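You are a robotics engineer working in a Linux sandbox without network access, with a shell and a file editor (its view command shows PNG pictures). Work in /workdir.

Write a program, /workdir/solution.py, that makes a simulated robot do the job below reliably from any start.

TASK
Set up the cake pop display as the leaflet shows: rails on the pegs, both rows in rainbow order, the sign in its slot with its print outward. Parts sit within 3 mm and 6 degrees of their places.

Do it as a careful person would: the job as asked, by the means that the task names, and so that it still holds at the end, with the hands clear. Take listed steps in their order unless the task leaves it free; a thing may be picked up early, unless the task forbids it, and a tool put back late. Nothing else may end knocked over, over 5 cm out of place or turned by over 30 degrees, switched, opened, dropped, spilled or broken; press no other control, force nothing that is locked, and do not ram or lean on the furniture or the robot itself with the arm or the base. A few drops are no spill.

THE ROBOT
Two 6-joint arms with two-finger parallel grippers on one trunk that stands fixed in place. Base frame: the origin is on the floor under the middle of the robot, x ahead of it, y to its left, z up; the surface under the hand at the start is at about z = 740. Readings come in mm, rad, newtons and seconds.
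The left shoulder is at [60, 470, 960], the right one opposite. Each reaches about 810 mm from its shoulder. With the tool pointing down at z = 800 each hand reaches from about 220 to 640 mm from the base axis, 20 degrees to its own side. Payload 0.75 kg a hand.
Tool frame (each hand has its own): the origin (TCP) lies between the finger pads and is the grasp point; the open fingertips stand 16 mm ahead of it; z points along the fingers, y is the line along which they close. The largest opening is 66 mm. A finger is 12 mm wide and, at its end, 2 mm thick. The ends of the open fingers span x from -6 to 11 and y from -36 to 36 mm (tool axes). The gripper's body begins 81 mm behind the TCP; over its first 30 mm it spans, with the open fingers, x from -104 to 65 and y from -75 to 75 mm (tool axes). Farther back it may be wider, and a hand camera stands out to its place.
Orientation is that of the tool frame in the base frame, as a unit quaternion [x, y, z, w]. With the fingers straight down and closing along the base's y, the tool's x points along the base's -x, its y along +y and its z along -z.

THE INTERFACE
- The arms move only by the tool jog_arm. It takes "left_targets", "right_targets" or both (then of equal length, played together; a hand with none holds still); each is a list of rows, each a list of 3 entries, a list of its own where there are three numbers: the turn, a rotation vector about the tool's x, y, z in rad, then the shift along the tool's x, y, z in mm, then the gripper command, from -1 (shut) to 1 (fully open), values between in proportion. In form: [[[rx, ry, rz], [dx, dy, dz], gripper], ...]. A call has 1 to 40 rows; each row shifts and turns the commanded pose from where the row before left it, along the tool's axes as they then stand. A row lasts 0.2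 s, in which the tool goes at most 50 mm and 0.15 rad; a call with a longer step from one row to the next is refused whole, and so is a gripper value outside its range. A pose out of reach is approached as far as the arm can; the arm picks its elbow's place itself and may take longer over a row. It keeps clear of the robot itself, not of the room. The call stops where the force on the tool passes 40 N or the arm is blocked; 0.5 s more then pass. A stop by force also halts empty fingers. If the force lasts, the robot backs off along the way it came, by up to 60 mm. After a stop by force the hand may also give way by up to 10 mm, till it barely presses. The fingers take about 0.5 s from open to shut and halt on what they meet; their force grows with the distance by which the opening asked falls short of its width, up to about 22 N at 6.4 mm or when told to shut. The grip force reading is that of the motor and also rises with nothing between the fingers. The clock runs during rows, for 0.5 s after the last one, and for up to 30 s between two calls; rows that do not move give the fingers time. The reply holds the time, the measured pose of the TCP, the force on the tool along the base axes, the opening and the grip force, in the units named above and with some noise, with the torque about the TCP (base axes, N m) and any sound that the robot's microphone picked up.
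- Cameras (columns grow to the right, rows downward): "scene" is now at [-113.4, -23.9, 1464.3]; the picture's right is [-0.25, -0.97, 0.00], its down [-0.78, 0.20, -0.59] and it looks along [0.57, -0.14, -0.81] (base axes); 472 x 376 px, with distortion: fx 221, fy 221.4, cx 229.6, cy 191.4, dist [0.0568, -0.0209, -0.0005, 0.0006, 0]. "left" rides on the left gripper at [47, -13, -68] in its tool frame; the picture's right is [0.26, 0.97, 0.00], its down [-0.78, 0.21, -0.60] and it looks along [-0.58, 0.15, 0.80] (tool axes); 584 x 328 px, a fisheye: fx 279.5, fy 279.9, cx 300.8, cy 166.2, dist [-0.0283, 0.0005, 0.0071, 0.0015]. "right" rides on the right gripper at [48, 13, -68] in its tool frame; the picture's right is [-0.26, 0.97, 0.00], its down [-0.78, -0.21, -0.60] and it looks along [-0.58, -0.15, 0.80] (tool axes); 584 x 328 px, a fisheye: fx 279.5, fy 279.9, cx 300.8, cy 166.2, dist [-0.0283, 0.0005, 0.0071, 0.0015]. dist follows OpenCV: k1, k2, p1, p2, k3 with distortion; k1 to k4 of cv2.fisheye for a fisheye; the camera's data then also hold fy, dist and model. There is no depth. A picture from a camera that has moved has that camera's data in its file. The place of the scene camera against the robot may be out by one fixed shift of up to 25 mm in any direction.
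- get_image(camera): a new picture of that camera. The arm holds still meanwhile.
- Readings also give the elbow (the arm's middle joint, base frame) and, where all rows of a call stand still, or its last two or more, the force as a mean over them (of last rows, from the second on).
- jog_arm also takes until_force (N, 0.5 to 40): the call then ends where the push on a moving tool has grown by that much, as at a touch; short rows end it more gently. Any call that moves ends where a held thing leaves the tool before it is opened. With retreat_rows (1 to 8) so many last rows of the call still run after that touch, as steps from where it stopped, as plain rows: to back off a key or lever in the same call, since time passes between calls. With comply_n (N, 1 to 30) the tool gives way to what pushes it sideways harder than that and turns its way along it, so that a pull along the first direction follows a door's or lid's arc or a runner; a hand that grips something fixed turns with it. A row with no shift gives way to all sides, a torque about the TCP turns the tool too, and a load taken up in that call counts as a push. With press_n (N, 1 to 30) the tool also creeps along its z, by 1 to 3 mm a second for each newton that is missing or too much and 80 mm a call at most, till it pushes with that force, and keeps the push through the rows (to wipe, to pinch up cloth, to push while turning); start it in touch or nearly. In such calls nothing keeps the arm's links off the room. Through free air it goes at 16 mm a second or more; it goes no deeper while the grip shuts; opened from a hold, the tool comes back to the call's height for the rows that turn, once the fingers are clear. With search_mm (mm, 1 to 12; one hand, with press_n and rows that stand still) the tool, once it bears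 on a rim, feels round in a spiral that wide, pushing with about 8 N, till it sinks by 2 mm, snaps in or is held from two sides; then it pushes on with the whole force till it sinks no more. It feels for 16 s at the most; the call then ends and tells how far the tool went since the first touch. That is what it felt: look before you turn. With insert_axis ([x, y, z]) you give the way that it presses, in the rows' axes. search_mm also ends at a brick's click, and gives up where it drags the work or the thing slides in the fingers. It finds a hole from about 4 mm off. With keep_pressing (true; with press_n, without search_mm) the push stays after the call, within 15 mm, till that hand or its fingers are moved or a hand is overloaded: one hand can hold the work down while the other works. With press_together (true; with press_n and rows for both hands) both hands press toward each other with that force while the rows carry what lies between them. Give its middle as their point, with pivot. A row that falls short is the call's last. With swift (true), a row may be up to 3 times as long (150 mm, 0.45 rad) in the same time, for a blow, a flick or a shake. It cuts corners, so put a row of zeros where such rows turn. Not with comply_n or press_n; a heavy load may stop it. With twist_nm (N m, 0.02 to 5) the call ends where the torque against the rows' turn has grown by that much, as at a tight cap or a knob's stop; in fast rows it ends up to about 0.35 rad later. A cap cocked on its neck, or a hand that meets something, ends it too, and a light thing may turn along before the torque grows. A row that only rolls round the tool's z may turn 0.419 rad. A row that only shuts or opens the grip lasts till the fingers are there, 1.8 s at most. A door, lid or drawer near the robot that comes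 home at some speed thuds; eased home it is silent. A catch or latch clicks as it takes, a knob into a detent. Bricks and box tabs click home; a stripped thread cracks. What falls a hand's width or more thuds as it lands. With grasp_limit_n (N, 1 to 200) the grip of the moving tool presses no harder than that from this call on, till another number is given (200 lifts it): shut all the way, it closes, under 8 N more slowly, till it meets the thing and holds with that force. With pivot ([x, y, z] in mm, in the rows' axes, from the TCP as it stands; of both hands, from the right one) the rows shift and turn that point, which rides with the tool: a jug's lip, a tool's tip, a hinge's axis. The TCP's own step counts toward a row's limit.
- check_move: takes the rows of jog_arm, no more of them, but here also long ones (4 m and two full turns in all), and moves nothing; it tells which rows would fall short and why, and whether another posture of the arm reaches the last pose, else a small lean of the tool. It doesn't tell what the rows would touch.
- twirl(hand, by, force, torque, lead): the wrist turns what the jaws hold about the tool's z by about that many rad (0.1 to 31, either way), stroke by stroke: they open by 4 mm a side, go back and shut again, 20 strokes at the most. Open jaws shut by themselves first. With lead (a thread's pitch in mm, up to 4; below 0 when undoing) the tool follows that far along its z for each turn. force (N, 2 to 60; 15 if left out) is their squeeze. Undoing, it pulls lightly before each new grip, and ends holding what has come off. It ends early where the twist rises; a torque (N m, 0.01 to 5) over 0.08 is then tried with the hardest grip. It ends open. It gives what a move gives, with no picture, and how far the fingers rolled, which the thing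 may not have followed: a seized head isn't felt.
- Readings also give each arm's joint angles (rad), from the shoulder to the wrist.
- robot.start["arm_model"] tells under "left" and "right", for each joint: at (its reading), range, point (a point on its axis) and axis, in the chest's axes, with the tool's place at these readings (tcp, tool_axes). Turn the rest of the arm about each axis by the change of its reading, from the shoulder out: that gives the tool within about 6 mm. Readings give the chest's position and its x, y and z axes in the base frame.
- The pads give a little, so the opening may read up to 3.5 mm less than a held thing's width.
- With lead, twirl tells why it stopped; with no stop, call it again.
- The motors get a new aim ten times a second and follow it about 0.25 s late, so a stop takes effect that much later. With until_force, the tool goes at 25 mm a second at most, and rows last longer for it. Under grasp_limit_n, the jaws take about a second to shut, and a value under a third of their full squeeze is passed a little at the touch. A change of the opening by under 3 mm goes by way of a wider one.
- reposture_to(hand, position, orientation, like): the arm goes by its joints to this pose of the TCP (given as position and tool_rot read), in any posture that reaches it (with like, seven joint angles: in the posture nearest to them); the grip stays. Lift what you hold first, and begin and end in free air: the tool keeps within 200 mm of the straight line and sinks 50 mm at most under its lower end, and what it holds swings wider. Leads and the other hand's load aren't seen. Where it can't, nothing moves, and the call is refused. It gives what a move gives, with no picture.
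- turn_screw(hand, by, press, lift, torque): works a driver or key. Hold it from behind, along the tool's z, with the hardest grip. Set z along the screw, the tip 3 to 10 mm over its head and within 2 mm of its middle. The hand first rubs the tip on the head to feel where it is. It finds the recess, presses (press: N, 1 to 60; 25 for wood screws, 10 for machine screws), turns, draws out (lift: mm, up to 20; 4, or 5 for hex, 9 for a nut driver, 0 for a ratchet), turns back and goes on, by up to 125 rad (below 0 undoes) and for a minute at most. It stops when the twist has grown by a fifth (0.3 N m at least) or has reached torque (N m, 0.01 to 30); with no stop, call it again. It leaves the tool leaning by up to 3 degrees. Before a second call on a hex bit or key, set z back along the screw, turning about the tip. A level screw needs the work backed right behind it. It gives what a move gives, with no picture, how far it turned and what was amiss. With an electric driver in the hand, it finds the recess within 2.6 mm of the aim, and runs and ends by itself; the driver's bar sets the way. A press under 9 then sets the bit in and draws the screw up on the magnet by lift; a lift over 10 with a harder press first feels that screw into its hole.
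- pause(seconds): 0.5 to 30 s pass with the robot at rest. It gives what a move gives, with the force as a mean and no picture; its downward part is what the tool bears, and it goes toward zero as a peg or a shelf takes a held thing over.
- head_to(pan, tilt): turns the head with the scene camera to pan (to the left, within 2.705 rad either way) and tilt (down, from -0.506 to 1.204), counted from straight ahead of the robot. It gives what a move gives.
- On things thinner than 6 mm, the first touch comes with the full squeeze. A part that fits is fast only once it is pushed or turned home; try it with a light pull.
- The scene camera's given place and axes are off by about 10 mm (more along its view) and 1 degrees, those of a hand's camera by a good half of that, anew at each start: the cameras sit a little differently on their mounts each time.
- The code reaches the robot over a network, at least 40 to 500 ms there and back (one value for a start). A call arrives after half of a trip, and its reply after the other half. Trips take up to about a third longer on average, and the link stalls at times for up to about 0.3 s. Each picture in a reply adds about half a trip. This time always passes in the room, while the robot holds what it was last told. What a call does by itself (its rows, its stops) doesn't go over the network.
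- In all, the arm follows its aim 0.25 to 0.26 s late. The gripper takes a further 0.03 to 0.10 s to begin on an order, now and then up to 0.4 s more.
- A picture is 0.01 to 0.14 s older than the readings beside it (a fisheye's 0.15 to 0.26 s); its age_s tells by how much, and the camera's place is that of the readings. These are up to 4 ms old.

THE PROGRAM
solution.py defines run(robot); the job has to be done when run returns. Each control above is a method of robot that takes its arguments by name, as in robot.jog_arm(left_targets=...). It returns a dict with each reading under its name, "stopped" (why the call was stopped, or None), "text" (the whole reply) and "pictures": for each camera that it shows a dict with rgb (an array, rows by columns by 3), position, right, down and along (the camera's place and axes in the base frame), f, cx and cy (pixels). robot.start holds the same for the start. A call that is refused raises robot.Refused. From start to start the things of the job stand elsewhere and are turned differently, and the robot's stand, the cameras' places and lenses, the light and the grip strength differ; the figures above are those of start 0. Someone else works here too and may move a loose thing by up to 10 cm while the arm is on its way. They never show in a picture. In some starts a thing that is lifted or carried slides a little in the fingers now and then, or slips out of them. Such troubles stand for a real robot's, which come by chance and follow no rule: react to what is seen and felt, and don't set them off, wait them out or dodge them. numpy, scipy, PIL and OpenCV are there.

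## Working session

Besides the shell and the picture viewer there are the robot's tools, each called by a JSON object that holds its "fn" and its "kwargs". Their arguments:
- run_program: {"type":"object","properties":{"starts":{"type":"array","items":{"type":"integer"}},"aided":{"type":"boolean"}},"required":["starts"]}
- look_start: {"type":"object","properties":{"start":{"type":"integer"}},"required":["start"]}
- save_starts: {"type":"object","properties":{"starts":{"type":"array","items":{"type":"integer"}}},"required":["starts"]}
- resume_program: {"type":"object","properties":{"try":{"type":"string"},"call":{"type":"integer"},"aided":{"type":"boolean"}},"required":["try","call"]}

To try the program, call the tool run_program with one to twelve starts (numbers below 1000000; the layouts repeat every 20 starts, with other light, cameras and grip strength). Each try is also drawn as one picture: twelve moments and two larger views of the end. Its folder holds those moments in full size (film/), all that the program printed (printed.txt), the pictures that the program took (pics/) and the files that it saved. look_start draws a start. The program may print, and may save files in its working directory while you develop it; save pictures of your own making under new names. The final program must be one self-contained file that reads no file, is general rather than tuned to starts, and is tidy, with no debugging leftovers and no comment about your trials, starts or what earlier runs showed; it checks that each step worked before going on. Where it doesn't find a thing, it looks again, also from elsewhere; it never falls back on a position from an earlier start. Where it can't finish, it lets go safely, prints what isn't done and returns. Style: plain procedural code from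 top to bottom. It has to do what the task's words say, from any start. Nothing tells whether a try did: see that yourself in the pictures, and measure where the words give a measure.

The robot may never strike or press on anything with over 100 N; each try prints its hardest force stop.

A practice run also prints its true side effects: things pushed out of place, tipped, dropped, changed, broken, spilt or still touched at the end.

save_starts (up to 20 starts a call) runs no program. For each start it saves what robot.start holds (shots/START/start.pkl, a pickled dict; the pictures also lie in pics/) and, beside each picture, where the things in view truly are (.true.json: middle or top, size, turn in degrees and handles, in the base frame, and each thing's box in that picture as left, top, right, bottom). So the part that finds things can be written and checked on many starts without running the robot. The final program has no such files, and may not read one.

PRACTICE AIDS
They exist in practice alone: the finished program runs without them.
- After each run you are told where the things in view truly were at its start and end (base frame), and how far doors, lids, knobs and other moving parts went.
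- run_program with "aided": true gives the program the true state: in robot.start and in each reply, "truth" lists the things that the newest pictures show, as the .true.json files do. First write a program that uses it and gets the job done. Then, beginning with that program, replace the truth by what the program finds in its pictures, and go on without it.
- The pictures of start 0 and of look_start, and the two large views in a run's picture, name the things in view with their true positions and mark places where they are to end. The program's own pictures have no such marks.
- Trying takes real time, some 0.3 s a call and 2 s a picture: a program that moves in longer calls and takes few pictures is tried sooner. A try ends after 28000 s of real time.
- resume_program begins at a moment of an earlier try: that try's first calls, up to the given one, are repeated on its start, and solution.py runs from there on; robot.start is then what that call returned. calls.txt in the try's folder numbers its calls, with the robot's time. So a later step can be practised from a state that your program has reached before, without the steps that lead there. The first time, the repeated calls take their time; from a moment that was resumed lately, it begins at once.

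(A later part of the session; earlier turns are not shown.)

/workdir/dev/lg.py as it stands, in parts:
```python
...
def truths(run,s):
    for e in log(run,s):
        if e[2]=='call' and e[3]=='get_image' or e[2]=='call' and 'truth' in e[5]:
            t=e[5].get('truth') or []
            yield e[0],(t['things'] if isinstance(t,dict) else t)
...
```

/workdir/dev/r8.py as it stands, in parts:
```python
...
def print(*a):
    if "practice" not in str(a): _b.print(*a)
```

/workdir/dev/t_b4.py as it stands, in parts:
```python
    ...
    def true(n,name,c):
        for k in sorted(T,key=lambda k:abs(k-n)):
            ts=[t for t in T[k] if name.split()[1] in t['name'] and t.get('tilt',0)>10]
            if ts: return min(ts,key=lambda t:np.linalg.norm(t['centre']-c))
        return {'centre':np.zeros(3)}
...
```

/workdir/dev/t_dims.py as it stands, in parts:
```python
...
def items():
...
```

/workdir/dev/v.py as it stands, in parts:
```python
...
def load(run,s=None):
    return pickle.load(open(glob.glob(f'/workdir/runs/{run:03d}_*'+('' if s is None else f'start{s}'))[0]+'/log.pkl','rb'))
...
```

{"fn": "run_program", "kwargs": {"starts": [124,125,126,127,128,129,130,131,132,133,134,135]}}

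```text
start 124: the program ran to its end; ended at 567 s after 435 calls; force stops 0; side effects: none; picture: runs/026_start124/film.png
truly, at the start (base frame, mm): stepped display stand middle [494.0, -52.0, 794.0], turned -88.0 degrees; wooden rail middle [368.0, -56.0, 760.0], turned -88.0 degrees; wooden rail middle [300.0, -59.0, 760.0], turned -88.0 degrees; red cake pop middle [402.0, 178.0, 805.0], turned -88.0 degrees; orange cake pop middle [400.0, 238.0, 805.0], turned -88.0 degrees; yellow cake pop middle [522.0, 182.0, 805.0], turned -88.0 degrees; green cake pop middle [460.0, 240.0, 805.0], turned -88.0 degrees; blue cake pop middle [462.0, 180.0, 805.0], turned -88.0 degrees; purple cake pop middle [520.0, 242.0, 805.0], turned -88.0 degrees; red cake pop middle [477.0, -283.0, 805.0], turned -88.0 degrees; orange cake pop middle [479.0, -343.0, 805.0], turned -88.0 degrees; yellow cake pop middle [537.0, -281.0, 805.0], turned -88.0 degrees; green cake pop middle [539.0, -341.0, 805.0], turned -88.0 degrees; blue cake pop middle [417.0, -285.0, 805.0], turned -88.0 degrees; purple cake pop middle [419.0, -345.0, 805.0], turned -88.0 degrees; name sign middle [325.0, -330.0, 774.0], turned -88.0 degrees
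truly, at the end (base frame, mm): stepped display stand middle [494.0, -52.0, 794.0], turned -88.0 degrees; wooden rail middle [539.0, -51.0, 836.0], turned -88.0 degrees; wooden rail middle [481.0, -52.0, 794.0], turned -88.0 degrees; red cake pop middle [537.0, 62.0, 880.0], turned -130.0 degrees; orange cake pop middle [537.0, 16.0, 880.0], turned -140.0 degrees; yellow cake pop middle [483.0, -31.0, 838.0], turned -119.0 degrees; green cake pop middle [482.0, -77.0, 838.0], turned -149.0 degrees; blue cake pop middle [483.0, -123.0, 838.0], turned -162.0 degrees; purple cake pop middle [483.0, -165.0, 838.0], turned -139.0 degrees; red cake pop middle [479.0, 65.0, 838.0], turned -37.0 degrees; orange cake pop middle [480.0, 19.0, 838.0], turned -48.0 degrees; yellow cake pop middle [540.0, -26.0, 880.0], turned -169.0 degrees; green cake pop middle [542.0, -72.0, 880.0], turned 3.0 degrees; blue cake pop middle [544.0, -117.0, 880.0], turned -66.0 degrees; purple cake pop middle [545.0, -164.0, 880.0], turned -59.0 degrees; name sign middle [437.0, -54.0, 773.0], turned -88.0 degrees
The display is set up.

start 125: the program ran to its end; ended at 664 s after 447 calls; force stops 0; side effects: none; picture: runs/026_start125/film.png
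truly, at the start (base frame, mm): stepped display stand middle [489.0, -30.0, 794.0], turned -90.0 degrees; wooden rail middle [363.0, -30.0, 761.0], turned -90.0 degrees; wooden rail middle [295.0, -30.0, 761.0], turned -90.0 degrees; red cake pop middle [408.0, 201.0, 806.0], turned -90.0 degrees; orange cake pop middle [408.0, 263.0, 806.0], turned -90.0 degrees; yellow cake pop middle [528.0, 202.0, 806.0], turned -90.0 degrees; green cake pop middle [468.0, 260.0, 806.0], turned -90.0 degrees; blue cake pop middle [468.0, 200.0, 806.0], turned -90.0 degrees; purple cake pop middle [528.0, 260.0, 806.0], turned -90.0 degrees; red cake pop middle [468.0, -261.0, 805.0], turned -90.0 degrees; orange cake pop middle [468.0, -321.0, 805.0], turned -90.0 degrees; yellow cake pop middle [528.0, -261.0, 805.0], turned -90.0 degrees; green cake pop middle [528.0, -321.0, 805.0], turned -90.0 degrees; blue cake pop middle [408.0, -261.0, 805.0], turned -90.0 degrees; purple cake pop middle [408.0, -321.0, 805.0], turned -90.0 degrees; name sign middle [311.0, -302.0, 774.0], turned -90.0 degrees
truly, at the end (base frame, mm): stepped display stand middle [489.0, -29.0, 794.0], turned -90.0 degrees; wooden rail middle [535.0, -30.0, 837.0], turned -90.0 degrees; wooden rail middle [477.0, -29.0, 795.0], turned -90.0 degrees; red cake pop middle [537.0, 83.0, 881.0], turned -134.0 degrees; orange cake pop middle [537.0, 37.0, 881.0], turned -132.0 degrees; yellow cake pop middle [480.0, -9.0, 839.0], turned -112.0 degrees; green cake pop middle [476.0, -54.0, 839.0], turned -119.0 degrees; blue cake pop middle [477.0, -100.0, 839.0], turned -139.0 degrees; purple cake pop middle [480.0, -147.0, 839.0], turned -20.0 degrees; red cake pop middle [479.0, 88.0, 839.0], turned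 -40.0 degrees; orange cake pop middle [474.0, 42.0, 839.0], turned -24.0 degrees; yellow cake pop middle [537.0, -5.0, 881.0], turned -171.0 degrees; green cake pop middle [537.0, -51.0, 881.0], turned 12.0 degrees; blue cake pop middle [537.0, -96.0, 881.0], turned -67.0 degrees; purple cake pop middle [537.0, -143.0, 881.0], turned -52.0 degrees; name sign middle [433.0, -30.0, 773.0], turned -90.0 degrees
The display is set up.

start 126: the program ran to its end; ended at 635 s after 445 calls; force stops 0; side effects: none; picture: runs/026_start126/film.png
truly, at the start (base frame, mm): stepped display stand middle [496.0, -34.0, 794.0], turned -91.0 degrees; wooden rail middle [370.0, -32.0, 761.0], turned -91.0 degrees; wooden rail middle [302.0, -32.0, 761.0], turned -91.0 degrees; red cake pop middle [417.0, 199.0, 806.0], turned -91.0 degrees; orange cake pop middle [418.0, 260.0, 806.0], turned -91.0 degrees; yellow cake pop middle [537.0, 199.0, 806.0], turned -91.0 degrees; green cake pop middle [478.0, 257.0, 806.0], turned -91.0 degrees; blue cake pop middle [477.0, 200.0, 806.0], turned -91.0 degrees; purple cake pop middle [538.0, 256.0, 806.0], turned -91.0 degrees; red cake pop middle [472.0, -264.0, 805.0], turned -91.0 degrees; orange cake pop middle [471.0, -324.0, 805.0], turned -91.0 degrees; yellow cake pop middle [532.0, -266.0, 805.0], turned -91.0 degrees; green cake pop middle [531.0, -325.0, 805.0], turned -91.0 degrees; blue cake pop middle [412.0, -263.0, 805.0], turned -91.0 degrees; purple cake pop middle [411.0, -323.0, 805.0], turned -91.0 degrees; name sign middle [315.0, -304.0, 774.0], turned -91.0 degrees
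truly, at the end (base frame, mm): stepped display stand middle [496.0, -34.0, 795.0], turned -91.0 degrees; wooden rail middle [541.0, -35.0, 837.0], turned -91.0 degrees; wooden rail middle [483.0, -34.0, 795.0], turned -91.0 degrees; red cake pop middle [545.0, 78.0, 881.0], turned -103.0 degrees; orange cake pop middle [544.0, 32.0, 881.0], turned -143.0 degrees; yellow cake pop middle [484.0, -13.0, 839.0], turned -128.0 degrees; green cake pop middle [483.0, -59.0, 839.0], turned -133.0 degrees; blue cake pop middle [482.0, -105.0, 839.0], turned -145.0 degrees; purple cake pop middle [483.0, -146.0, 839.0], turned -23.0 degrees; red cake pop middle [484.0, 83.0, 839.0], turned -39.0 degrees; orange cake pop middle [484.0, 38.0, 839.0], turned -23.0 degrees; yellow cake pop middle [544.0, -10.0, 881.0], turned -171.0 degrees; green cake pop middle [543.0, -56.0, 881.0], turned 0.0 degrees; blue cake pop middle [543.0, -102.0, 881.0], turned -57.0 degrees; purple cake pop middle [542.0, -148.0, 881.0], turned -51.0 degrees; name sign middle [440.0, -33.0, 774.0], turned -91.0 degrees
The display is set up.

start 127: the program ran to its end; ended at 574 s after 481 calls; force stops 0; side effects: none; picture: runs/026_start127/film.png
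truly, at the start (base frame, mm): stepped display stand middle [489.0, -30.0, 794.0], turned -90.0 degrees; wooden rail middle [363.0, -30.0, 761.0], turned -90.0 degrees; wooden rail middle [295.0, -30.0, 761.0], turned -90.0 degrees; red cake pop middle [408.0, 201.0, 806.0], turned -90.0 degrees; orange cake pop middle [408.0, 263.0, 806.0], turned -90.0 degrees; yellow cake pop middle [528.0, 202.0, 806.0], turned -90.0 degrees; green cake pop middle [468.0, 261.0, 806.0], turned -90.0 degrees; blue cake pop middle [468.0, 201.0, 806.0], turned -90.0 degrees; purple cake pop middle [528.0, 261.0, 806.0], turned -90.0 degrees; red cake pop middle [468.0, -261.0, 805.0], turned -90.0 degrees; orange cake pop middle [468.0, -321.0, 805.0], turned -90.0 degrees; yellow cake pop middle [528.0, -261.0, 805.0], turned -90.0 degrees; green cake pop middle [528.0, -320.0, 805.0], turned -90.0 degrees; blue cake pop middle [408.0, -261.0, 805.0], turned -90.0 degrees; purple cake pop middle [408.0, -321.0, 805.0], turned -90.0 degrees; name sign middle [311.0, -302.0, 774.0], turned -90.0 degrees
truly, at the end (base frame, mm): stepped display stand middle [489.0, -29.0, 794.0], turned -90.0 degrees; wooden rail middle [535.0, -29.0, 837.0], turned -90.0 degrees; wooden rail middle [476.0, -28.0, 795.0], turned -90.0 degrees; red cake pop middle [537.0, 84.0, 881.0], turned -121.0 degrees; orange cake pop middle [537.0, 38.0, 881.0], turned -121.0 degrees; yellow cake pop middle [477.0, -7.0, 839.0], turned -137.0 degrees; green cake pop middle [479.0, -53.0, 839.0], turned -151.0 degrees; blue cake pop middle [478.0, -99.0, 839.0], turned -134.0 degrees; purple cake pop middle [479.0, -141.0, 839.0], turned -72.0 degrees; red cake pop middle [475.0, 89.0, 839.0], turned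 -39.0 degrees; orange cake pop middle [479.0, 43.0, 839.0], turned -27.0 degrees; yellow cake pop middle [537.0, -4.0, 881.0], turned -171.0 degrees; green cake pop middle [536.0, -50.0, 881.0], turned 0.0 degrees; blue cake pop middle [537.0, -95.0, 881.0], turned -67.0 degrees; purple cake pop middle [537.0, -142.0, 881.0], turned -51.0 degrees; name sign middle [433.0, -29.0, 773.0], turned -90.0 degrees
The display is set up.

start 128: the program ran to its end; ended at 555 s after 436 calls; force stops 0; side effects: none; picture: runs/026_start128/film.png
truly, at the start (base frame, mm): stepped display stand middle [490.0, -35.0, 794.0], turned -89.0 degrees; wooden rail middle [364.0, -38.0, 761.0], turned -89.0 degrees; wooden rail middle [296.0, -39.0, 761.0], turned -89.0 degrees; red cake pop middle [403.0, 195.0, 806.0], turned -89.0 degrees; orange cake pop middle [402.0, 255.0, 806.0], turned -89.0 degrees; yellow cake pop middle [523.0, 198.0, 806.0], turned -89.0 degrees; green cake pop middle [462.0, 255.0, 806.0], turned -89.0 degrees; blue cake pop middle [463.0, 195.0, 806.0], turned -89.0 degrees; purple cake pop middle [522.0, 256.0, 806.0], turned -89.0 degrees; red cake pop middle [474.0, -266.0, 805.0], turned -89.0 degrees; orange cake pop middle [475.0, -326.0, 805.0], turned -89.0 degrees; yellow cake pop middle [534.0, -265.0, 805.0], turned -89.0 degrees; green cake pop middle [535.0, -325.0, 805.0], turned -89.0 degrees; blue cake pop middle [414.0, -268.0, 805.0], turned -89.0 degrees; purple cake pop middle [415.0, -327.0, 805.0], turned -89.0 degrees; name sign middle [318.0, -311.0, 774.0], turned -89.0 degrees
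truly, at the end (base frame, mm): stepped display stand middle [490.0, -35.0, 794.0], turned -89.0 degrees; wooden rail middle [535.0, -34.0, 837.0], turned -89.0 degrees; wooden rail middle [477.0, -35.0, 795.0], turned -89.0 degrees; red cake pop middle [535.0, 79.0, 881.0], turned -143.0 degrees; orange cake pop middle [536.0, 33.0, 881.0], turned -124.0 degrees; yellow cake pop middle [479.0, -12.0, 839.0], turned -38.0 degrees; green cake pop middle [478.0, -60.0, 839.0], turned -124.0 degrees; blue cake pop middle [481.0, -106.0, 839.0], turned -131.0 degrees; purple cake pop middle [482.0, -148.0, 839.0], turned -48.0 degrees; red cake pop middle [472.0, 82.0, 839.0], turned -35.0 degrees; orange cake pop middle [478.0, 36.0, 839.0], turned -36.0 degrees; yellow cake pop middle [537.0, -9.0, 881.0], turned -170.0 degrees; green cake pop middle [538.0, -58.0, 881.0], turned 12.0 degrees; blue cake pop middle [539.0, -101.0, 881.0], turned -76.0 degrees; purple cake pop middle [540.0, -147.0, 880.0], turned -67.0 degrees; name sign middle [434.0, -36.0, 773.0], turned -89.0 degrees
The display is set up.

start 129: the program ran to its end; ended at 566 s after 479 calls; force stops 0; side effects: none; picture: runs/026_start129/film.png
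truly, at the start (base frame, mm): stepped display stand middle [489.0, -30.0, 794.0], turned -90.0 degrees; wooden rail middle [363.0, -30.0, 761.0], turned -90.0 degrees; wooden rail middle [295.0, -30.0, 761.0], turned -90.0 degrees; red cake pop middle [408.0, 201.0, 806.0], turned -90.0 degrees; orange cake pop middle [408.0, 263.0, 806.0], turned -90.0 degrees; yellow cake pop middle [528.0, 202.0, 806.0], turned -90.0 degrees; green cake pop middle [468.0, 260.0, 806.0], turned -90.0 degrees; blue cake pop middle [468.0, 200.0, 806.0], turned -90.0 degrees; purple cake pop middle [528.0, 260.0, 806.0], turned -90.0 degrees; red cake pop middle [468.0, -261.0, 805.0], turned -90.0 degrees; orange cake pop middle [468.0, -321.0, 805.0], turned -90.0 degrees; yellow cake pop middle [528.0, -261.0, 805.0], turned -90.0 degrees; green cake pop middle [528.0, -321.0, 805.0], turned -90.0 degrees; blue cake pop middle [408.0, -261.0, 805.0], turned -90.0 degrees; purple cake pop middle [408.0, -321.0, 805.0], turned -90.0 degrees; name sign middle [311.0, -302.0, 774.0], turned -90.0 degrees
truly, at the end (base frame, mm): stepped display stand middle [489.0, -30.0, 794.0], turned -90.0 degrees; wooden rail middle [535.0, -30.0, 837.0], turned -90.0 degrees; wooden rail middle [477.0, -29.0, 795.0], turned -90.0 degrees; red cake pop middle [537.0, 83.0, 881.0], turned -121.0 degrees; orange cake pop middle [537.0, 37.0, 881.0], turned -121.0 degrees; yellow cake pop middle [479.0, -9.0, 839.0], turned -112.0 degrees; green cake pop middle [474.0, -55.0, 839.0], turned -163.0 degrees; blue cake pop middle [479.0, -101.0, 839.0], turned -144.0 degrees; purple cake pop middle [474.0, -147.0, 838.0], turned -27.0 degrees; red cake pop middle [479.0, 84.0, 839.0], turned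 -43.0 degrees; orange cake pop middle [478.0, 42.0, 839.0], turned -29.0 degrees; yellow cake pop middle [537.0, -5.0, 881.0], turned -170.0 degrees; green cake pop middle [537.0, -51.0, 881.0], turned 0.0 degrees; blue cake pop middle [537.0, -96.0, 880.0], turned -67.0 degrees; purple cake pop middle [537.0, -143.0, 880.0], turned -64.0 degrees; name sign middle [433.0, -29.0, 773.0], turned -90.0 degrees
The display is set up.

start 130: the program ran to its end; ended at 730 s after 447 calls; force stops 0; side effects: none; picture: runs/026_start130/film.png
truly, at the start (base frame, mm): stepped display stand middle [489.0, -30.0, 794.0], turned -90.0 degrees; wooden rail middle [363.0, -30.0, 761.0], turned -90.0 degrees; wooden rail middle [295.0, -30.0, 761.0], turned -90.0 degrees; red cake pop middle [408.0, 201.0, 806.0], turned -90.0 degrees; orange cake pop middle [408.0, 263.0, 806.0], turned -90.0 degrees; yellow cake pop middle [528.0, 202.0, 806.0], turned -90.0 degrees; green cake pop middle [468.0, 260.0, 806.0], turned -90.0 degrees; blue cake pop middle [468.0, 200.0, 806.0], turned -90.0 degrees; purple cake pop middle [528.0, 260.0, 806.0], turned -90.0 degrees; red cake pop middle [468.0, -261.0, 805.0], turned -90.0 degrees; orange cake pop middle [468.0, -321.0, 805.0], turned -90.0 degrees; yellow cake pop middle [528.0, -261.0, 805.0], turned -90.0 degrees; green cake pop middle [528.0, -321.0, 805.0], turned -90.0 degrees; blue cake pop middle [408.0, -261.0, 805.0], turned -90.0 degrees; purple cake pop middle [408.0, -321.0, 805.0], turned -90.0 degrees; name sign middle [311.0, -302.0, 774.0], turned -90.0 degrees
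truly, at the end (base frame, mm): stepped display stand middle [489.0, -29.0, 794.0], turned -90.0 degrees; wooden rail middle [534.0, -30.0, 837.0], turned -90.0 degrees; wooden rail middle [477.0, -30.0, 795.0], turned -90.0 degrees; red cake pop middle [536.0, 83.0, 881.0], turned -133.0 degrees; orange cake pop middle [536.0, 37.0, 881.0], turned -130.0 degrees; yellow cake pop middle [479.0, -9.0, 839.0], turned -122.0 degrees; green cake pop middle [478.0, -55.0, 839.0], turned -118.0 degrees; blue cake pop middle [479.0, -101.0, 839.0], turned -133.0 degrees; purple cake pop middle [475.0, -143.0, 839.0], turned -7.0 degrees; red cake pop middle [479.0, 87.0, 839.0], turned -39.0 degrees; orange cake pop middle [477.0, 41.0, 839.0], turned -36.0 degrees; yellow cake pop middle [536.0, -5.0, 881.0], turned -173.0 degrees; green cake pop middle [536.0, -51.0, 881.0], turned 2.0 degrees; blue cake pop middle [537.0, -96.0, 881.0], turned -67.0 degrees; purple cake pop middle [537.0, -142.0, 880.0], turned -67.0 degrees; name sign middle [433.0, -30.0, 773.0], turned -90.0 degrees
The display is set up.

start 131: the program ran to its end; ended at 782 s after 516 calls; force stops 0; side effects: none; picture: runs/026_start131/film.png
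truly, at the start (base frame, mm): stepped display stand middle [489.0, -48.0, 794.0], turned -89.0 degrees; wooden rail middle [363.0, -49.0, 760.0], turned -89.0 degrees; wooden rail middle [295.0, -50.0, 760.0], turned -89.0 degrees; red cake pop middle [402.0, 185.0, 805.0], turned -90.0 degrees; orange cake pop middle [402.0, 245.0, 805.0], turned -89.0 degrees; yellow cake pop middle [523.0, 186.0, 805.0], turned -89.0 degrees; green cake pop middle [462.0, 245.0, 805.0], turned -89.0 degrees; blue cake pop middle [462.0, 185.0, 805.0], turned -89.0 degrees; purple cake pop middle [522.0, 246.0, 805.0], turned -89.0 degrees; red cake pop middle [467.0, -279.0, 805.0], turned -89.0 degrees; orange cake pop middle [467.0, -339.0, 805.0], turned -90.0 degrees; yellow cake pop middle [527.0, -278.0, 805.0], turned -89.0 degrees; green cake pop middle [527.0, -338.0, 805.0], turned -89.0 degrees; blue cake pop middle [407.0, -279.0, 805.0], turned -89.0 degrees; purple cake pop middle [407.0, -339.0, 805.0], turned -90.0 degrees; name sign middle [314.0, -322.0, 774.0], turned -89.0 degrees
truly, at the end (base frame, mm): stepped display stand middle [489.0, -48.0, 794.0], turned -89.0 degrees; wooden rail middle [535.0, -48.0, 836.0], turned -90.0 degrees; wooden rail middle [477.0, -48.0, 794.0], turned -89.0 degrees; red cake pop middle [535.0, 65.0, 880.0], turned -100.0 degrees; orange cake pop middle [532.0, 19.0, 880.0], turned -141.0 degrees; yellow cake pop middle [476.0, -27.0, 838.0], turned -131.0 degrees; green cake pop middle [478.0, -74.0, 838.0], turned -152.0 degrees; blue cake pop middle [476.0, -116.0, 838.0], turned -152.0 degrees; purple cake pop middle [476.0, -162.0, 838.0], turned -80.0 degrees; red cake pop middle [477.0, 69.0, 838.0], turned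 -47.0 degrees; orange cake pop middle [475.0, 23.0, 838.0], turned -46.0 degrees; yellow cake pop middle [537.0, -24.0, 880.0], turned -160.0 degrees; green cake pop middle [537.0, -69.0, 880.0], turned 12.0 degrees; blue cake pop middle [537.0, -115.0, 880.0], turned -51.0 degrees; purple cake pop middle [538.0, -161.0, 880.0], turned -79.0 degrees; name sign middle [433.0, -49.0, 773.0], turned -89.0 degrees
Looking again: pop blue 1 could not be lined up
The display is set up.

start 132: the program ran to its end; ended at 607 s after 442 calls; force stops 0; side effects: none; picture: runs/026_start132/film.png
truly, at the start (base frame, mm): stepped display stand middle [489.0, -30.0, 794.0], turned -90.0 degrees; wooden rail middle [363.0, -30.0, 761.0], turned -90.0 degrees; wooden rail middle [295.0, -30.0, 761.0], turned -90.0 degrees; red cake pop middle [408.0, 201.0, 806.0], turned -90.0 degrees; orange cake pop middle [408.0, 262.0, 806.0], turned -90.0 degrees; yellow cake pop middle [528.0, 202.0, 806.0], turned -90.0 degrees; green cake pop middle [468.0, 260.0, 806.0], turned -90.0 degrees; blue cake pop middle [468.0, 200.0, 806.0], turned -90.0 degrees; purple cake pop middle [528.0, 260.0, 806.0], turned -90.0 degrees; red cake pop middle [468.0, -261.0, 805.0], turned -90.0 degrees; orange cake pop middle [468.0, -321.0, 805.0], turned -90.0 degrees; yellow cake pop middle [528.0, -261.0, 805.0], turned -90.0 degrees; green cake pop middle [528.0, -321.0, 805.0], turned -90.0 degrees; blue cake pop middle [408.0, -261.0, 805.0], turned -90.0 degrees; purple cake pop middle [408.0, -321.0, 805.0], turned -90.0 degrees; name sign middle [311.0, -302.0, 774.0], turned -90.0 degrees
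truly, at the end (base frame, mm): stepped display stand middle [488.0, -28.0, 794.0], turned -90.0 degrees; wooden rail middle [534.0, -28.0, 837.0], turned -90.0 degrees; wooden rail middle [476.0, -28.0, 795.0], turned -90.0 degrees; red cake pop middle [536.0, 84.0, 881.0], turned -123.0 degrees; orange cake pop middle [536.0, 38.0, 881.0], turned -120.0 degrees; yellow cake pop middle [478.0, -7.0, 839.0], turned -133.0 degrees; green cake pop middle [475.0, -54.0, 839.0], turned -159.0 degrees; blue cake pop middle [478.0, -99.0, 839.0], turned -144.0 degrees; purple cake pop middle [478.0, -145.0, 838.0], turned -78.0 degrees; red cake pop middle [477.0, 89.0, 839.0], turned -39.0 degrees; orange cake pop middle [478.0, 43.0, 839.0], turned -26.0 degrees; yellow cake pop middle [536.0, -3.0, 881.0], turned -170.0 degrees; green cake pop middle [536.0, -49.0, 881.0], turned 8.0 degrees; blue cake pop middle [537.0, -95.0, 880.0], turned -67.0 degrees; purple cake pop middle [537.0, -141.0, 880.0], turned -64.0 degrees; name sign middle [432.0, -28.0, 773.0], turned -90.0 degrees
The display is set up.

start 133: the program ran to its end; ended at 582 s after 451 calls; force stops 0; side effects: none; picture: runs/026_start133/film.png
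truly, at the start (base frame, mm): stepped display stand middle [489.0, -30.0, 794.0], turned -90.0 degrees; wooden rail middle [363.0, -30.0, 761.0], turned -90.0 degrees; wooden rail middle [295.0, -30.0, 761.0], turned -90.0 degrees; red cake pop middle [408.0, 201.0, 806.0], turned -90.0 degrees; orange cake pop middle [408.0, 262.0, 806.0], turned -90.0 degrees; yellow cake pop middle [528.0, 201.0, 806.0], turned -90.0 degrees; green cake pop middle [468.0, 261.0, 806.0], turned -90.0 degrees; blue cake pop middle [468.0, 201.0, 806.0], turned -90.0 degrees; purple cake pop middle [528.0, 261.0, 806.0], turned -90.0 degrees; red cake pop middle [468.0, -261.0, 805.0], turned -90.0 degrees; orange cake pop middle [468.0, -321.0, 805.0], turned -90.0 degrees; yellow cake pop middle [528.0, -261.0, 805.0], turned -90.0 degrees; green cake pop middle [528.0, -320.0, 805.0], turned -90.0 degrees; blue cake pop middle [408.0, -260.0, 805.0], turned -90.0 degrees; purple cake pop middle [408.0, -320.0, 805.0], turned -90.0 degrees; name sign middle [311.0, -302.0, 774.0], turned -90.0 degrees
truly, at the end (base frame, mm): stepped display stand middle [489.0, -30.0, 795.0], turned -90.0 degrees; wooden rail middle [534.0, -30.0, 837.0], turned -90.0 degrees; wooden rail middle [476.0, -29.0, 795.0], turned -90.0 degrees; red cake pop middle [536.0, 83.0, 881.0], turned -133.0 degrees; orange cake pop middle [536.0, 37.0, 881.0], turned -131.0 degrees; yellow cake pop middle [479.0, -9.0, 839.0], turned -123.0 degrees; green cake pop middle [477.0, -55.0, 839.0], turned -120.0 degrees; blue cake pop middle [478.0, -100.0, 839.0], turned -132.0 degrees; purple cake pop middle [477.0, -144.0, 839.0], turned 0.0 degrees; red cake pop middle [474.0, 88.0, 839.0], turned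 -42.0 degrees; orange cake pop middle [478.0, 42.0, 839.0], turned -39.0 degrees; yellow cake pop middle [532.0, -5.0, 881.0], turned 2.0 degrees; green cake pop middle [536.0, -51.0, 881.0], turned 2.0 degrees; blue cake pop middle [537.0, -97.0, 881.0], turned -67.0 degrees; purple cake pop middle [537.0, -143.0, 881.0], turned -62.0 degrees; name sign middle [433.0, -30.0, 774.0], turned -90.0 degrees
The display is set up.

start 134: the program ran to its end; ended at 725 s after 461 calls; force stops 0; side effects: none; picture: runs/026_start134/film.png
truly, at the start (base frame, mm): stepped display stand middle [489.0, -30.0, 794.0], turned -90.0 degrees; wooden rail middle [363.0, -30.0, 761.0], turned -90.0 degrees; wooden rail middle [295.0, -30.0, 761.0], turned -90.0 degrees; red cake pop middle [408.0, 201.0, 806.0], turned -90.0 degrees; orange cake pop middle [408.0, 262.0, 806.0], turned -90.0 degrees; yellow cake pop middle [528.0, 202.0, 806.0], turned -90.0 degrees; green cake pop middle [468.0, 260.0, 806.0], turned -90.0 degrees; blue cake pop middle [468.0, 200.0, 806.0], turned -90.0 degrees; purple cake pop middle [528.0, 260.0, 806.0], turned -90.0 degrees; red cake pop middle [468.0, -261.0, 805.0], turned -90.0 degrees; orange cake pop middle [468.0, -321.0, 805.0], turned -90.0 degrees; yellow cake pop middle [528.0, -261.0, 805.0], turned -90.0 degrees; green cake pop middle [528.0, -321.0, 805.0], turned -90.0 degrees; blue cake pop middle [408.0, -261.0, 805.0], turned -90.0 degrees; purple cake pop middle [408.0, -321.0, 805.0], turned -90.0 degrees; name sign middle [311.0, -302.0, 774.0], turned -90.0 degrees
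truly, at the end (base frame, mm): stepped display stand middle [489.0, -30.0, 794.0], turned -90.0 degrees; wooden rail middle [535.0, -30.0, 837.0], turned -90.0 degrees; wooden rail middle [476.0, -30.0, 795.0], turned -90.0 degrees; red cake pop middle [537.0, 83.0, 881.0], turned -133.0 degrees; orange cake pop middle [537.0, 36.0, 881.0], turned -121.0 degrees; yellow cake pop middle [479.0, -10.0, 839.0], turned -113.0 degrees; green cake pop middle [478.0, -55.0, 839.0], turned -120.0 degrees; blue cake pop middle [478.0, -101.0, 839.0], turned -132.0 degrees; purple cake pop middle [479.0, -143.0, 838.0], turned -11.0 degrees; red cake pop middle [479.0, 87.0, 839.0], turned -28.0 degrees; orange cake pop middle [478.0, 41.0, 839.0], turned -38.0 degrees; yellow cake pop middle [537.0, -5.0, 881.0], turned -170.0 degrees; green cake pop middle [536.0, -52.0, 881.0], turned 1.0 degrees; blue cake pop middle [537.0, -97.0, 880.0], turned -67.0 degrees; purple cake pop middle [537.0, -144.0, 880.0], turned -61.0 degrees; name sign middle [433.0, -30.0, 773.0], turned -90.0 degrees
The display is set up.

start 135: the program ran to its end; ended at 609 s after 449 calls; force stops 0; side effects: none; picture: runs/026_start135/film.png
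truly, at the start (base frame, mm): stepped display stand middle [489.0, -30.0, 794.0], turned -90.0 degrees; wooden rail middle [363.0, -30.0, 761.0], turned -90.0 degrees; wooden rail middle [295.0, -30.0, 761.0], turned -90.0 degrees; red cake pop middle [408.0, 201.0, 806.0], turned -90.0 degrees; orange cake pop middle [408.0, 263.0, 806.0], turned -90.0 degrees; yellow cake pop middle [528.0, 202.0, 806.0], turned -90.0 degrees; green cake pop middle [468.0, 260.0, 806.0], turned -90.0 degrees; blue cake pop middle [468.0, 200.0, 806.0], turned -90.0 degrees; purple cake pop middle [528.0, 260.0, 806.0], turned -90.0 degrees; red cake pop middle [468.0, -261.0, 805.0], turned -90.0 degrees; orange cake pop middle [468.0, -321.0, 805.0], turned -90.0 degrees; yellow cake pop middle [528.0, -261.0, 805.0], turned -90.0 degrees; green cake pop middle [528.0, -321.0, 805.0], turned -90.0 degrees; blue cake pop middle [408.0, -261.0, 805.0], turned -90.0 degrees; purple cake pop middle [408.0, -321.0, 805.0], turned -90.0 degrees; name sign middle [311.0, -302.0, 774.0], turned -90.0 degrees
truly, at the end (base frame, mm): stepped display stand middle [489.0, -29.0, 795.0], turned -90.0 degrees; wooden rail middle [535.0, -30.0, 837.0], turned -90.0 degrees; wooden rail middle [477.0, -29.0, 795.0], turned -90.0 degrees; red cake pop middle [536.0, 83.0, 881.0], turned -135.0 degrees; orange cake pop middle [536.0, 37.0, 881.0], turned -132.0 degrees; yellow cake pop middle [477.0, -9.0, 839.0], turned -119.0 degrees; green cake pop middle [477.0, -55.0, 839.0], turned -118.0 degrees; blue cake pop middle [477.0, -100.0, 839.0], turned -132.0 degrees; purple cake pop middle [478.0, -142.0, 839.0], turned 10.0 degrees; red cake pop middle [477.0, 88.0, 839.0], turned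 -39.0 degrees; orange cake pop middle [476.0, 42.0, 839.0], turned -28.0 degrees; yellow cake pop middle [533.0, -5.0, 881.0], turned 2.0 degrees; green cake pop middle [537.0, -51.0, 881.0], turned 7.0 degrees; blue cake pop middle [537.0, -96.0, 881.0], turned -66.0 degrees; purple cake pop middle [537.0, -147.0, 881.0], turned -61.0 degrees; name sign middle [433.0, -29.0, 774.0], turned -90.0 degrees
The display is set up.
```

```bash
cd /workdir; ls runs/026_start131; cat runs/026_start131/printed.txt; ls shots | head -3; f=$(ls shots/0/pics/*scene*.true.json | head -1); head -c 1500 $f; echo; cat start0/pics/000_scene.json | head -c 1500
```

```text
calls.txt
film
film.png
pics
printed.txt
solution.py
Looking again: pop blue 1 could not be lined up
The display is set up.
0
1
10
{"time_s": 0.0, "things": [{"name": "stepped display stand", "centre": [488.0, -50.0, 794.0], "size": [310.0, 144.0, 92.0], "yaw": -88.0, "tilt": 0, "foot_top_z": [748.0, 840.0], "box": [156, 141, 242, 195]}, {"name": "wooden rail", "centre": [362.0, -54.0, 760.0], "size": [310.0, 28.0, 25.0], "yaw": -88.0, "tilt": 0, "foot_top_z": [748.0, 773.0], "box": [165, 182, 248, 211]}, {"name": "wooden rail", "centre": [294.0, -56.0, 760.0], "size": [310.0, 28.0, 25.0], "yaw": -88.0, "tilt": 0, "foot_top_z": [748.0, 773.0], "box": [167, 195, 254, 227]}, {"name": "red cake pop", "centre": [396.0, 181.0, 805.0], "size": [30.0, 28.0, 103.0], "yaw": -88.0, "tilt": 2, "foot_top_z": [753.0, 857.0], "box": [130, 184, 143, 199]}, {"name": "orange cake pop", "centre": [394.0, 241.0, 805.0], "size": [30.0, 28.0, 103.0], "yaw": -88.0, "tilt": 2, "foot_top_z": [753.0, 857.0], "box": [111, 188, 126, 204]}, {"name": "yellow cake pop", "centre": [517.0, 185.0, 805.0], "size": [30.0, 28.0, 103.0], "yaw": -88.0, "tilt":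 2, "foot_top_z": [753.0, 857.0]}, {"name": "green cake pop", "centre": [454.0, 243.0, 805.0], "size": [30.0, 28.0, 103.0], "yaw": -88.0, "tilt": 2, "foot_top_z": [753.0, 857.0], "box": [111, 175, 125, 191]}, {"name": "blue cake pop", "centre": [456.0, 183.0, 805.0], "size": [30.0, 28.0, 103.0], "yaw": -88.0, "tilt": 2, "foot_top_z": [753.0, 857.0], "box": [130, 171, 142, 187]}, {"name": "purple cake pop", "centre": [514.0, 245.0, 805.0], "size": [30.0, 28.0, 103.0], "yaw": -88.0, "tilt
{"position": [-113.4, -23.9, 1464.3], "right": [-0.2471, -0.969, 0.0], "down": [-0.7847, 0.2001, -0.5866], "along": [0.5685, -0.1449, -0.8098], "f": 221.0, "cx": 229.6, "cy": 191.4, "fy": 221.4, "dist": [0.0568, -0.0209, -0.0005, 0.0006, 0], "model": "radial", "age_s": 0.038}
```

View /workdir/runs/026_start131/film.png

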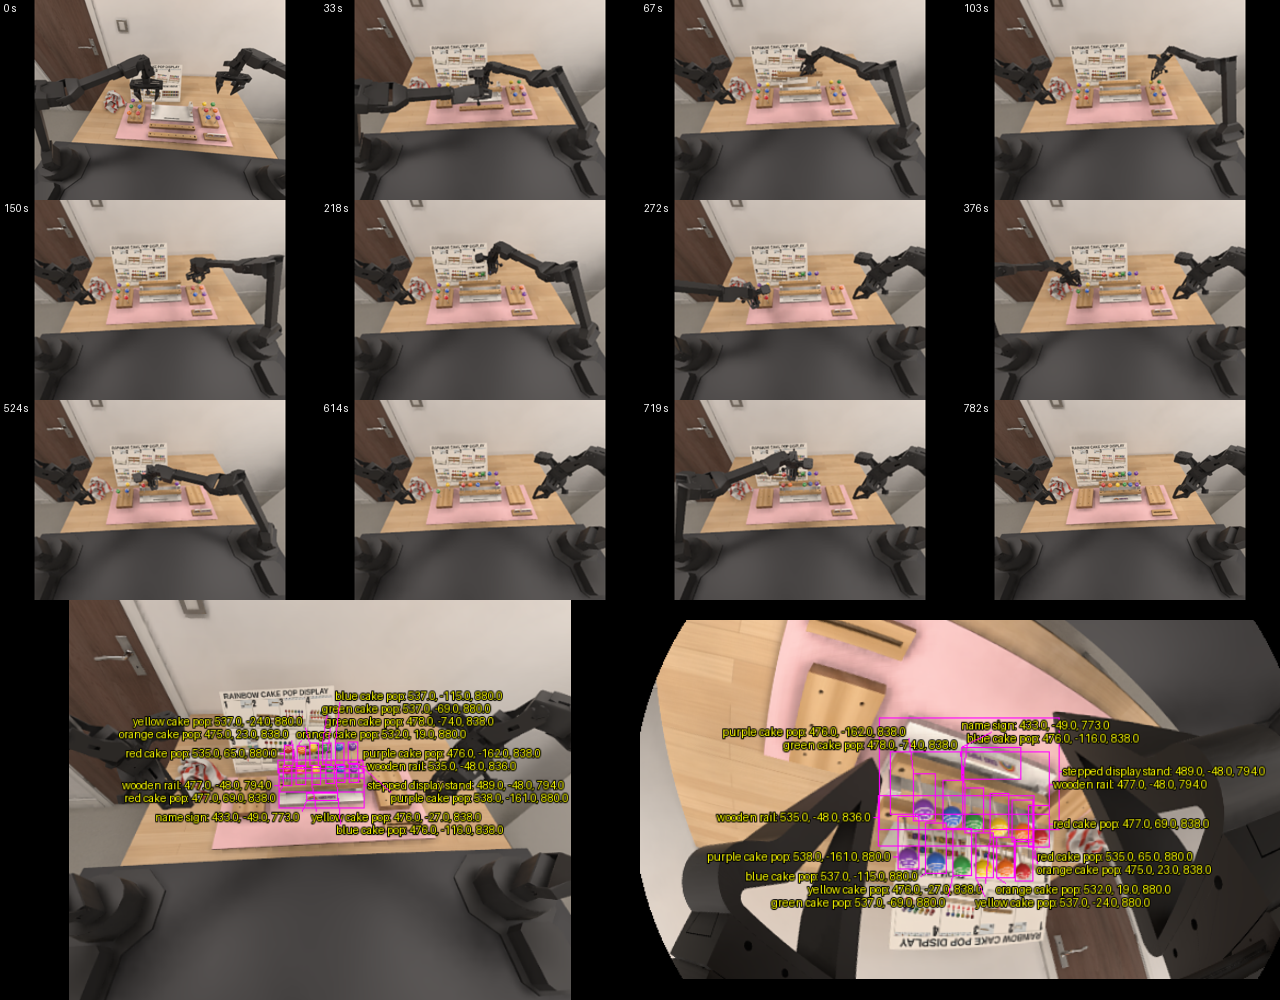

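```bash
cd /workdir/dev; cmp ../solution.py ../runs/026_start131/solution.py && echo same; cat > m26.py <<'E'
import numpy as np
# start: yaw, stand, back rail, front rail, 12 pops (order as printed), sign
D={
124:(-88,"494 -52 539 -51 481 -52 537 62 537 16 483 -31 482 -77 483 -123 483 -165 479 65 480 19 540 -26 542 -72 544 -117 545 -164 437 -54"),
125:(-90,"489 -29 535 -30 477 -29 537 83 537 37 480 -9 476 -54 477 -100 480 -147 479 88 474 42 537 -5 537 -51 537 -96 537 -143 433 -30"),
126:(-90.8,"496 -34 541 -35 483 -34 545 78 544 32 484 -13 483 -59 482 -105 483 -146 484 83 484 38 544 -10 543 -56 543 -102 542 -148 440 -33"),
127:(-90,"489 -29 535 -29 476 -28 537 84 537 38 477 -7 479 -53 478 -99 479 -141 475 89 479 43 537 -4 536 -50 537 -95 537 -142 433 -29"),
128:(-88.8,"490 -35 535 -34 477 -35 535 79 536 33 479 -12 478 -60 481 -106 482 -148 472 82 478 36 537 -9 538 -58 539 -101 540 -147 434 -36"),
129:(-90,"489 -30 535 -30 477 -29 537 83 537 37 479 -9 474 -55 479 -101 474 -147 479 84 478 42 537 -5 537 -51 537 -96 537 -143 433 -29"),
130:(-90,"489 -29 534 -30 477 -30 536 83 536 37 479 -9 478 -55 479 -101 475 -143 479 87 477 41 536 -5 536 -51 537 -96 537 -142 433 -30"),
131:(-89.5,"489 -48 535 -48 477 -48 535 65 532 19 476 -27 478 -74 476 -116 476 -162 477 69 475 23 537 -24 537 -69 537 -115 538 -161 433 -49"),
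132:(-90,"488 -28 534 -28 476 -28 536 84 536 38 478 -7 475 -54 478 -99 478 -145 477 89 478 43 536 -3 536 -49 537 -95 537 -141 432 -28"),
133:(-90,"489 -30 534 -30 476 -29 536 83 536 37 479 -9 477 -55 478 -100 477 -144 474 88 478 42 532 -5 536 -51 537 -97 537 -143 433 -30"),
134:(-90,"489 -30 535 -30 476 -30 537 83 537 36 479 -10 478 -55 478 -101 479 -143 479 87 478 41 537 -5 536 -52 537 -97 537 -144 433 -30"),
135:(-90,"489 -29 535 -30 477 -29 536 83 536 37 477 -9 477 -55 477 -100 478 -142 477 88 476 42 533 -5 537 -51 537 -96 537 -147 433 -29")}
allo=[]
for s,(yaw,t) in D.items():
    P=np.array(t.split(),float).reshape(-1,2);a=np.radians(yaw+90);R=np.array([[np.cos(a),-np.sin(a)],[np.sin(a),np.cos(a)]])
    L=(P-P[0])@R
    o=[]
    for k,p in enumerate(L[3:15]):
        rail=L[1] if p[0]>17 else L[2]
        o.append(np.linalg.norm(p-rail-(0,115-46*(k%6))))
    allo+=o
    print(s,'rails',np.round([np.linalg.norm(L[1]-(46,0)),np.linalg.norm(L[2]-(-12,0))],1),'sign',round(np.linalg.norm(L[15]-(-56,0)),1),'pops',np.round(o,1))
print(np.percentile(allo,[10,50,90,100]),(np.array(allo)>3).mean())
E
python m26.py
cat > q10.py <<'E'
exec(open('lg.py').read())
for s in (1,3,6,12):
    last={}
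    for n,t in truths(25,s):
        if len(t)>=16: last=t
    print(s,[(x['name'].split()[0],x['centre'],x['tilt'],x['size']) for x in last][:16])
E
python q10.py; python - <<'E'
import json,glob
d=json.load(open(glob.glob('/workdir/shots/0/pics/*scene*.true.json')[0]))
print([k for k in d]);print({k:v for k,v in d.items() if k!='things'});print([t['name'] for t in d['things']])
E
```

```text
same
124 rails [1.1 1.1] sign 1.0 pops [2.8 2.  3.4 2.  2.1 2.8 2.9 2.5 2.7 3.  3.9 2.8]
125 rails [1. 0.] sign 1.0 pops [2.8 2.8 4.2 2.2 2.  4.2 2.8 3.6 2.8 2.8 3.6 2.8]
126 rails [1.1 1. ] sign 0.2 pops [3.1 2.8 2.1 2.  2.  3.4 2.1 3.  3.3 3.1 3.6 3.3]
127 rails [0.  1.4] sign 0.0 pops [2.8 2.8 2.2 3.6 2.8 3.6 2.2 3.6 2.8 2.2 3.6 2.8]
128 rails [1. 1.] sign 0.2 pops [3.1 3.1 2.5 2.1 3.3 3.3 3.3 3.2 3.2 2.7 3.2 3.3]
129 rails [0. 1.] sign 1.0 pops [2.8 2.8 3.6 4.2 3.6 4.2 2.8 2.2 2.8 2.8 3.6 2.8]
130 rails [1.4 1. ] sign 1.0 pops [2.8 2.8 2.8 2.2 2.8 2.8 2.8 2.  2.8 2.8 4.2 4.2]
131 rails [0.4 0.1] sign 0.5 pops [2.2 3.1 2.2 3.1 1.9 2.2 2.2 2.4 2.4 2.7 2.4 2.8]
132 rails [0. 0.] sign 0.0 pops [3.6 3.6 2.8 3.2 2.8 2.8 2.2 2.8 2.8 2.8 3.6 3.6]
133 rails [1.  1.4] sign 0.0 pops [2.8 2.8 4.2 3.2 2.8 1.  2.8 2.8 2.8 2.8 3.6 3.6]
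134 rails [0. 1.] sign 0.0 pops [2.8 3.6 4.2 2.8 2.8 3.6 3.6 2.8 2.8 1.4 2.8 2.2]
135 rails [1. 0.] sign 0.0 pops [2.2 2.2 3.  3.  2.  2.2 2.  2.2 2.8 2.8 3.6 2.8]
[2.12286378 2.82842712 3.60555128 4.24264069] 0.3402777777777778
1 [('stepped', [489.0, -29.0, 795.0], 0, [310.0, 144.0, 92.0]), ('wooden', [535.0, -30.0, 837.0], 0, [310.0, 28.0, 25.0]), ('wooden', [476.0, -30.0, 795.0], 0, [310.0, 28.0, 25.0]), ('red', [538.0, 83.0, 881.0], 4, [30.0, 28.0, 103.0]), ('orange', [538.0, 36.0, 881.0], 5, [30.0, 28.0, 103.0]), ('yellow', [479.0, -8.0, 839.0], 4, [30.0, 28.0, 103.0]), ('green', [479.0, -55.0, 839.0], 5, [30.0, 28.0, 103.0]), ('blue', [476.0, -101.0, 839.0], 3, [30.0, 28.0, 103.0]), ('purple', [476.0, -143.0, 839.0], 3, [30.0, 28.0, 103.0]), ('red', [478.0, 87.0, 839.0], 4, [30.0, 28.0, 103.0]), ('orange', [476.0, 37.0, 839.0], 3, [30.0, 28.0, 103.0]), ('yellow', [537.0, -5.0, 881.0], 4, [30.0, 28.0, 103.0]), ('green', [537.0, -51.0, 881.0], 4, [30.0, 28.0, 103.0]), ('blue', [537.0, -97.0, 881.0], 4, [30.0, 28.0, 103.0]), ('purple', [537.0, -142.0, 881.0], 5, [30.0, 28.0, 103.0]), ('name', [433.0, -29.0, 773.0], 0, [110.0, 6.0, 42.0])]
3 [('stepped', [493.0, -53.0, 794.0], 0, [310.0, 144.0, 92.0]), ('wooden', [538.0, -51.0, 836.0], 0, [310.0, 28.0, 25.0]), ('wooden', [480.0, -53.0, 794.0], 0, [310.0, 28.0, 25.0]), ('red', [533.0, 64.0, 880.0], 0, [30.0, 28.0, 103.0]), ('orange', [536.0, 16.0, 880.0], 3, [30.0, 28.0, 103.0]), ('yellow', [482.0, -32.0, 838.0], 4, [30.0, 28.0, 103.0]), ('green', [481.0, -79.0, 838.0], 4, [30.0, 28.0, 103.0]), ('blue', [482.0, -125.0, 838.0], 4, [30.0, 28.0, 103.0]), ('purple', [483.0, -171.0, 838.0], 5, [30.0, 28.0, 103.0]), ('red', [477.0, 64.0, 838.0], 4, [30.0, 28.0, 103.0]), ('orange', [479.0, 18.0, 838.0], 4, [30.0, 28.0, 103.0]),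 ('yellow', [539.0, -29.0, 880.0], 3, [30.0, 28.0, 103.0]), ('green', [542.0, -72.0, 880.0], 4, [30.0, 28.0, 103.0]), ('blue', [542.0, -118.0, 880.0], 3, [30.0, 28.0, 103.0]), ('purple', [544.0, -166.0, 880.0], 0, [30.0, 28.0, 103.0]), ('name', [437.0, -56.0, 773.0], 0, [110.0, 6.0, 42.0])]
6 [('stepped', [496.0, -34.0, 794.0], 0, [310.0, 144.0, 92.0]), ('wooden', [541.0, -35.0, 837.0], 0, [310.0, 28.0, 25.0]), ('wooden', [484.0, -35.0, 795.0], 0, [310.0, 28.0, 25.0]), ('red', [542.0, 77.0, 881.0], 3, [30.0, 28.0, 103.0]), ('orange', [542.0, 31.0, 881.0], 3, [30.0, 28.0, 103.0]), ('yellow', [486.0, -14.0, 839.0], 4, [30.0, 28.0, 103.0]), ('green', [485.0, -56.0, 839.0], 3, [30.0, 28.0, 103.0]), ('blue', [485.0, -102.0, 839.0], 4, [30.0, 28.0, 103.0]), ('purple', [484.0, -148.0, 838.0], 4, [30.0, 28.0, 103.0]), ('red', [487.0, 78.0, 839.0], 4, [30.0, 28.0, 103.0]), ('orange', [486.0, 37.0, 839.0], 4, [30.0, 28.0, 103.0]), ('yellow', [544.0, -15.0, 881.0], 4, [30.0, 28.0, 103.0]), ('green', [543.0, -57.0, 881.0], 4, [30.0, 28.0, 103.0]), ('blue', [542.0, -102.0, 881.0], 4, [30.0, 28.0, 103.0]), ('purple', [542.0, -149.0, 880.0], 4, [30.0, 28.0, 103.0]), ('name', [440.0, -33.0, 773.0], 0, [110.0, 6.0, 42.0])]
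12 [('stepped', [489.0, -29.0, 795.0], 0, [310.0, 144.0, 92.0]), ('wooden', [535.0, -30.0, 837.0], 0, [310.0, 28.0, 25.0]), ('wooden', [476.0, -30.0, 795.0], 0, [310.0, 28.0, 25.0]), ('red', [537.0, 83.0, 881.0], 4, [30.0, 28.0, 103.0]), ('orange', [536.0, 37.0, 881.0], 3, [30.0, 28.0, 103.0]), ('yellow', [478.0, -9.0, 839.0], 4, [30.0, 28.0, 103.0]), ('green', [475.0, -55.0, 839.0], 4, [30.0, 28.0, 103.0]), ('blue', [478.0, -101.0, 839.0], 4, [30.0, 28.0, 103.0]), ('purple', [478.0, -143.0, 839.0], 4, [30.0, 28.0, 103.0]), ('red', [478.0, 87.0, 839.0], 4, [30.0, 28.0, 103.0]), ('orange', [479.0, 42.0, 839.0], 5, [30.0, 28.0, 103.0]), ('yellow', [537.0, -4.0, 881.0], 5, [30.0, 28.0, 103.0]), ('green', [536.0, -51.0, 881.0], 3, [30.0, 28.0, 103.0]), ('blue', [536.0, -97.0, 881.0], 3, [30.0, 28.0, 103.0]), ('purple', [533.0, -142.0, 881.0], 5, [30.0, 28.0, 103.0]), ('name', [433.0, -30.0, 774.0], 0, [110.0, 6.0, 42.0])]
['time_s', 'things']
{'time_s': 0.0}
['stepped display stand', 'wooden rail', 'wooden rail', 'red cake pop', 'orange cake pop', 'yellow cake pop', 'green cake pop', 'blue cake pop', 'purple cake pop', 'red cake pop', 'orange cake pop', 'yellow cake pop', 'green cake pop', 'blue cake pop', 'purple cake pop', 'name sign']
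```

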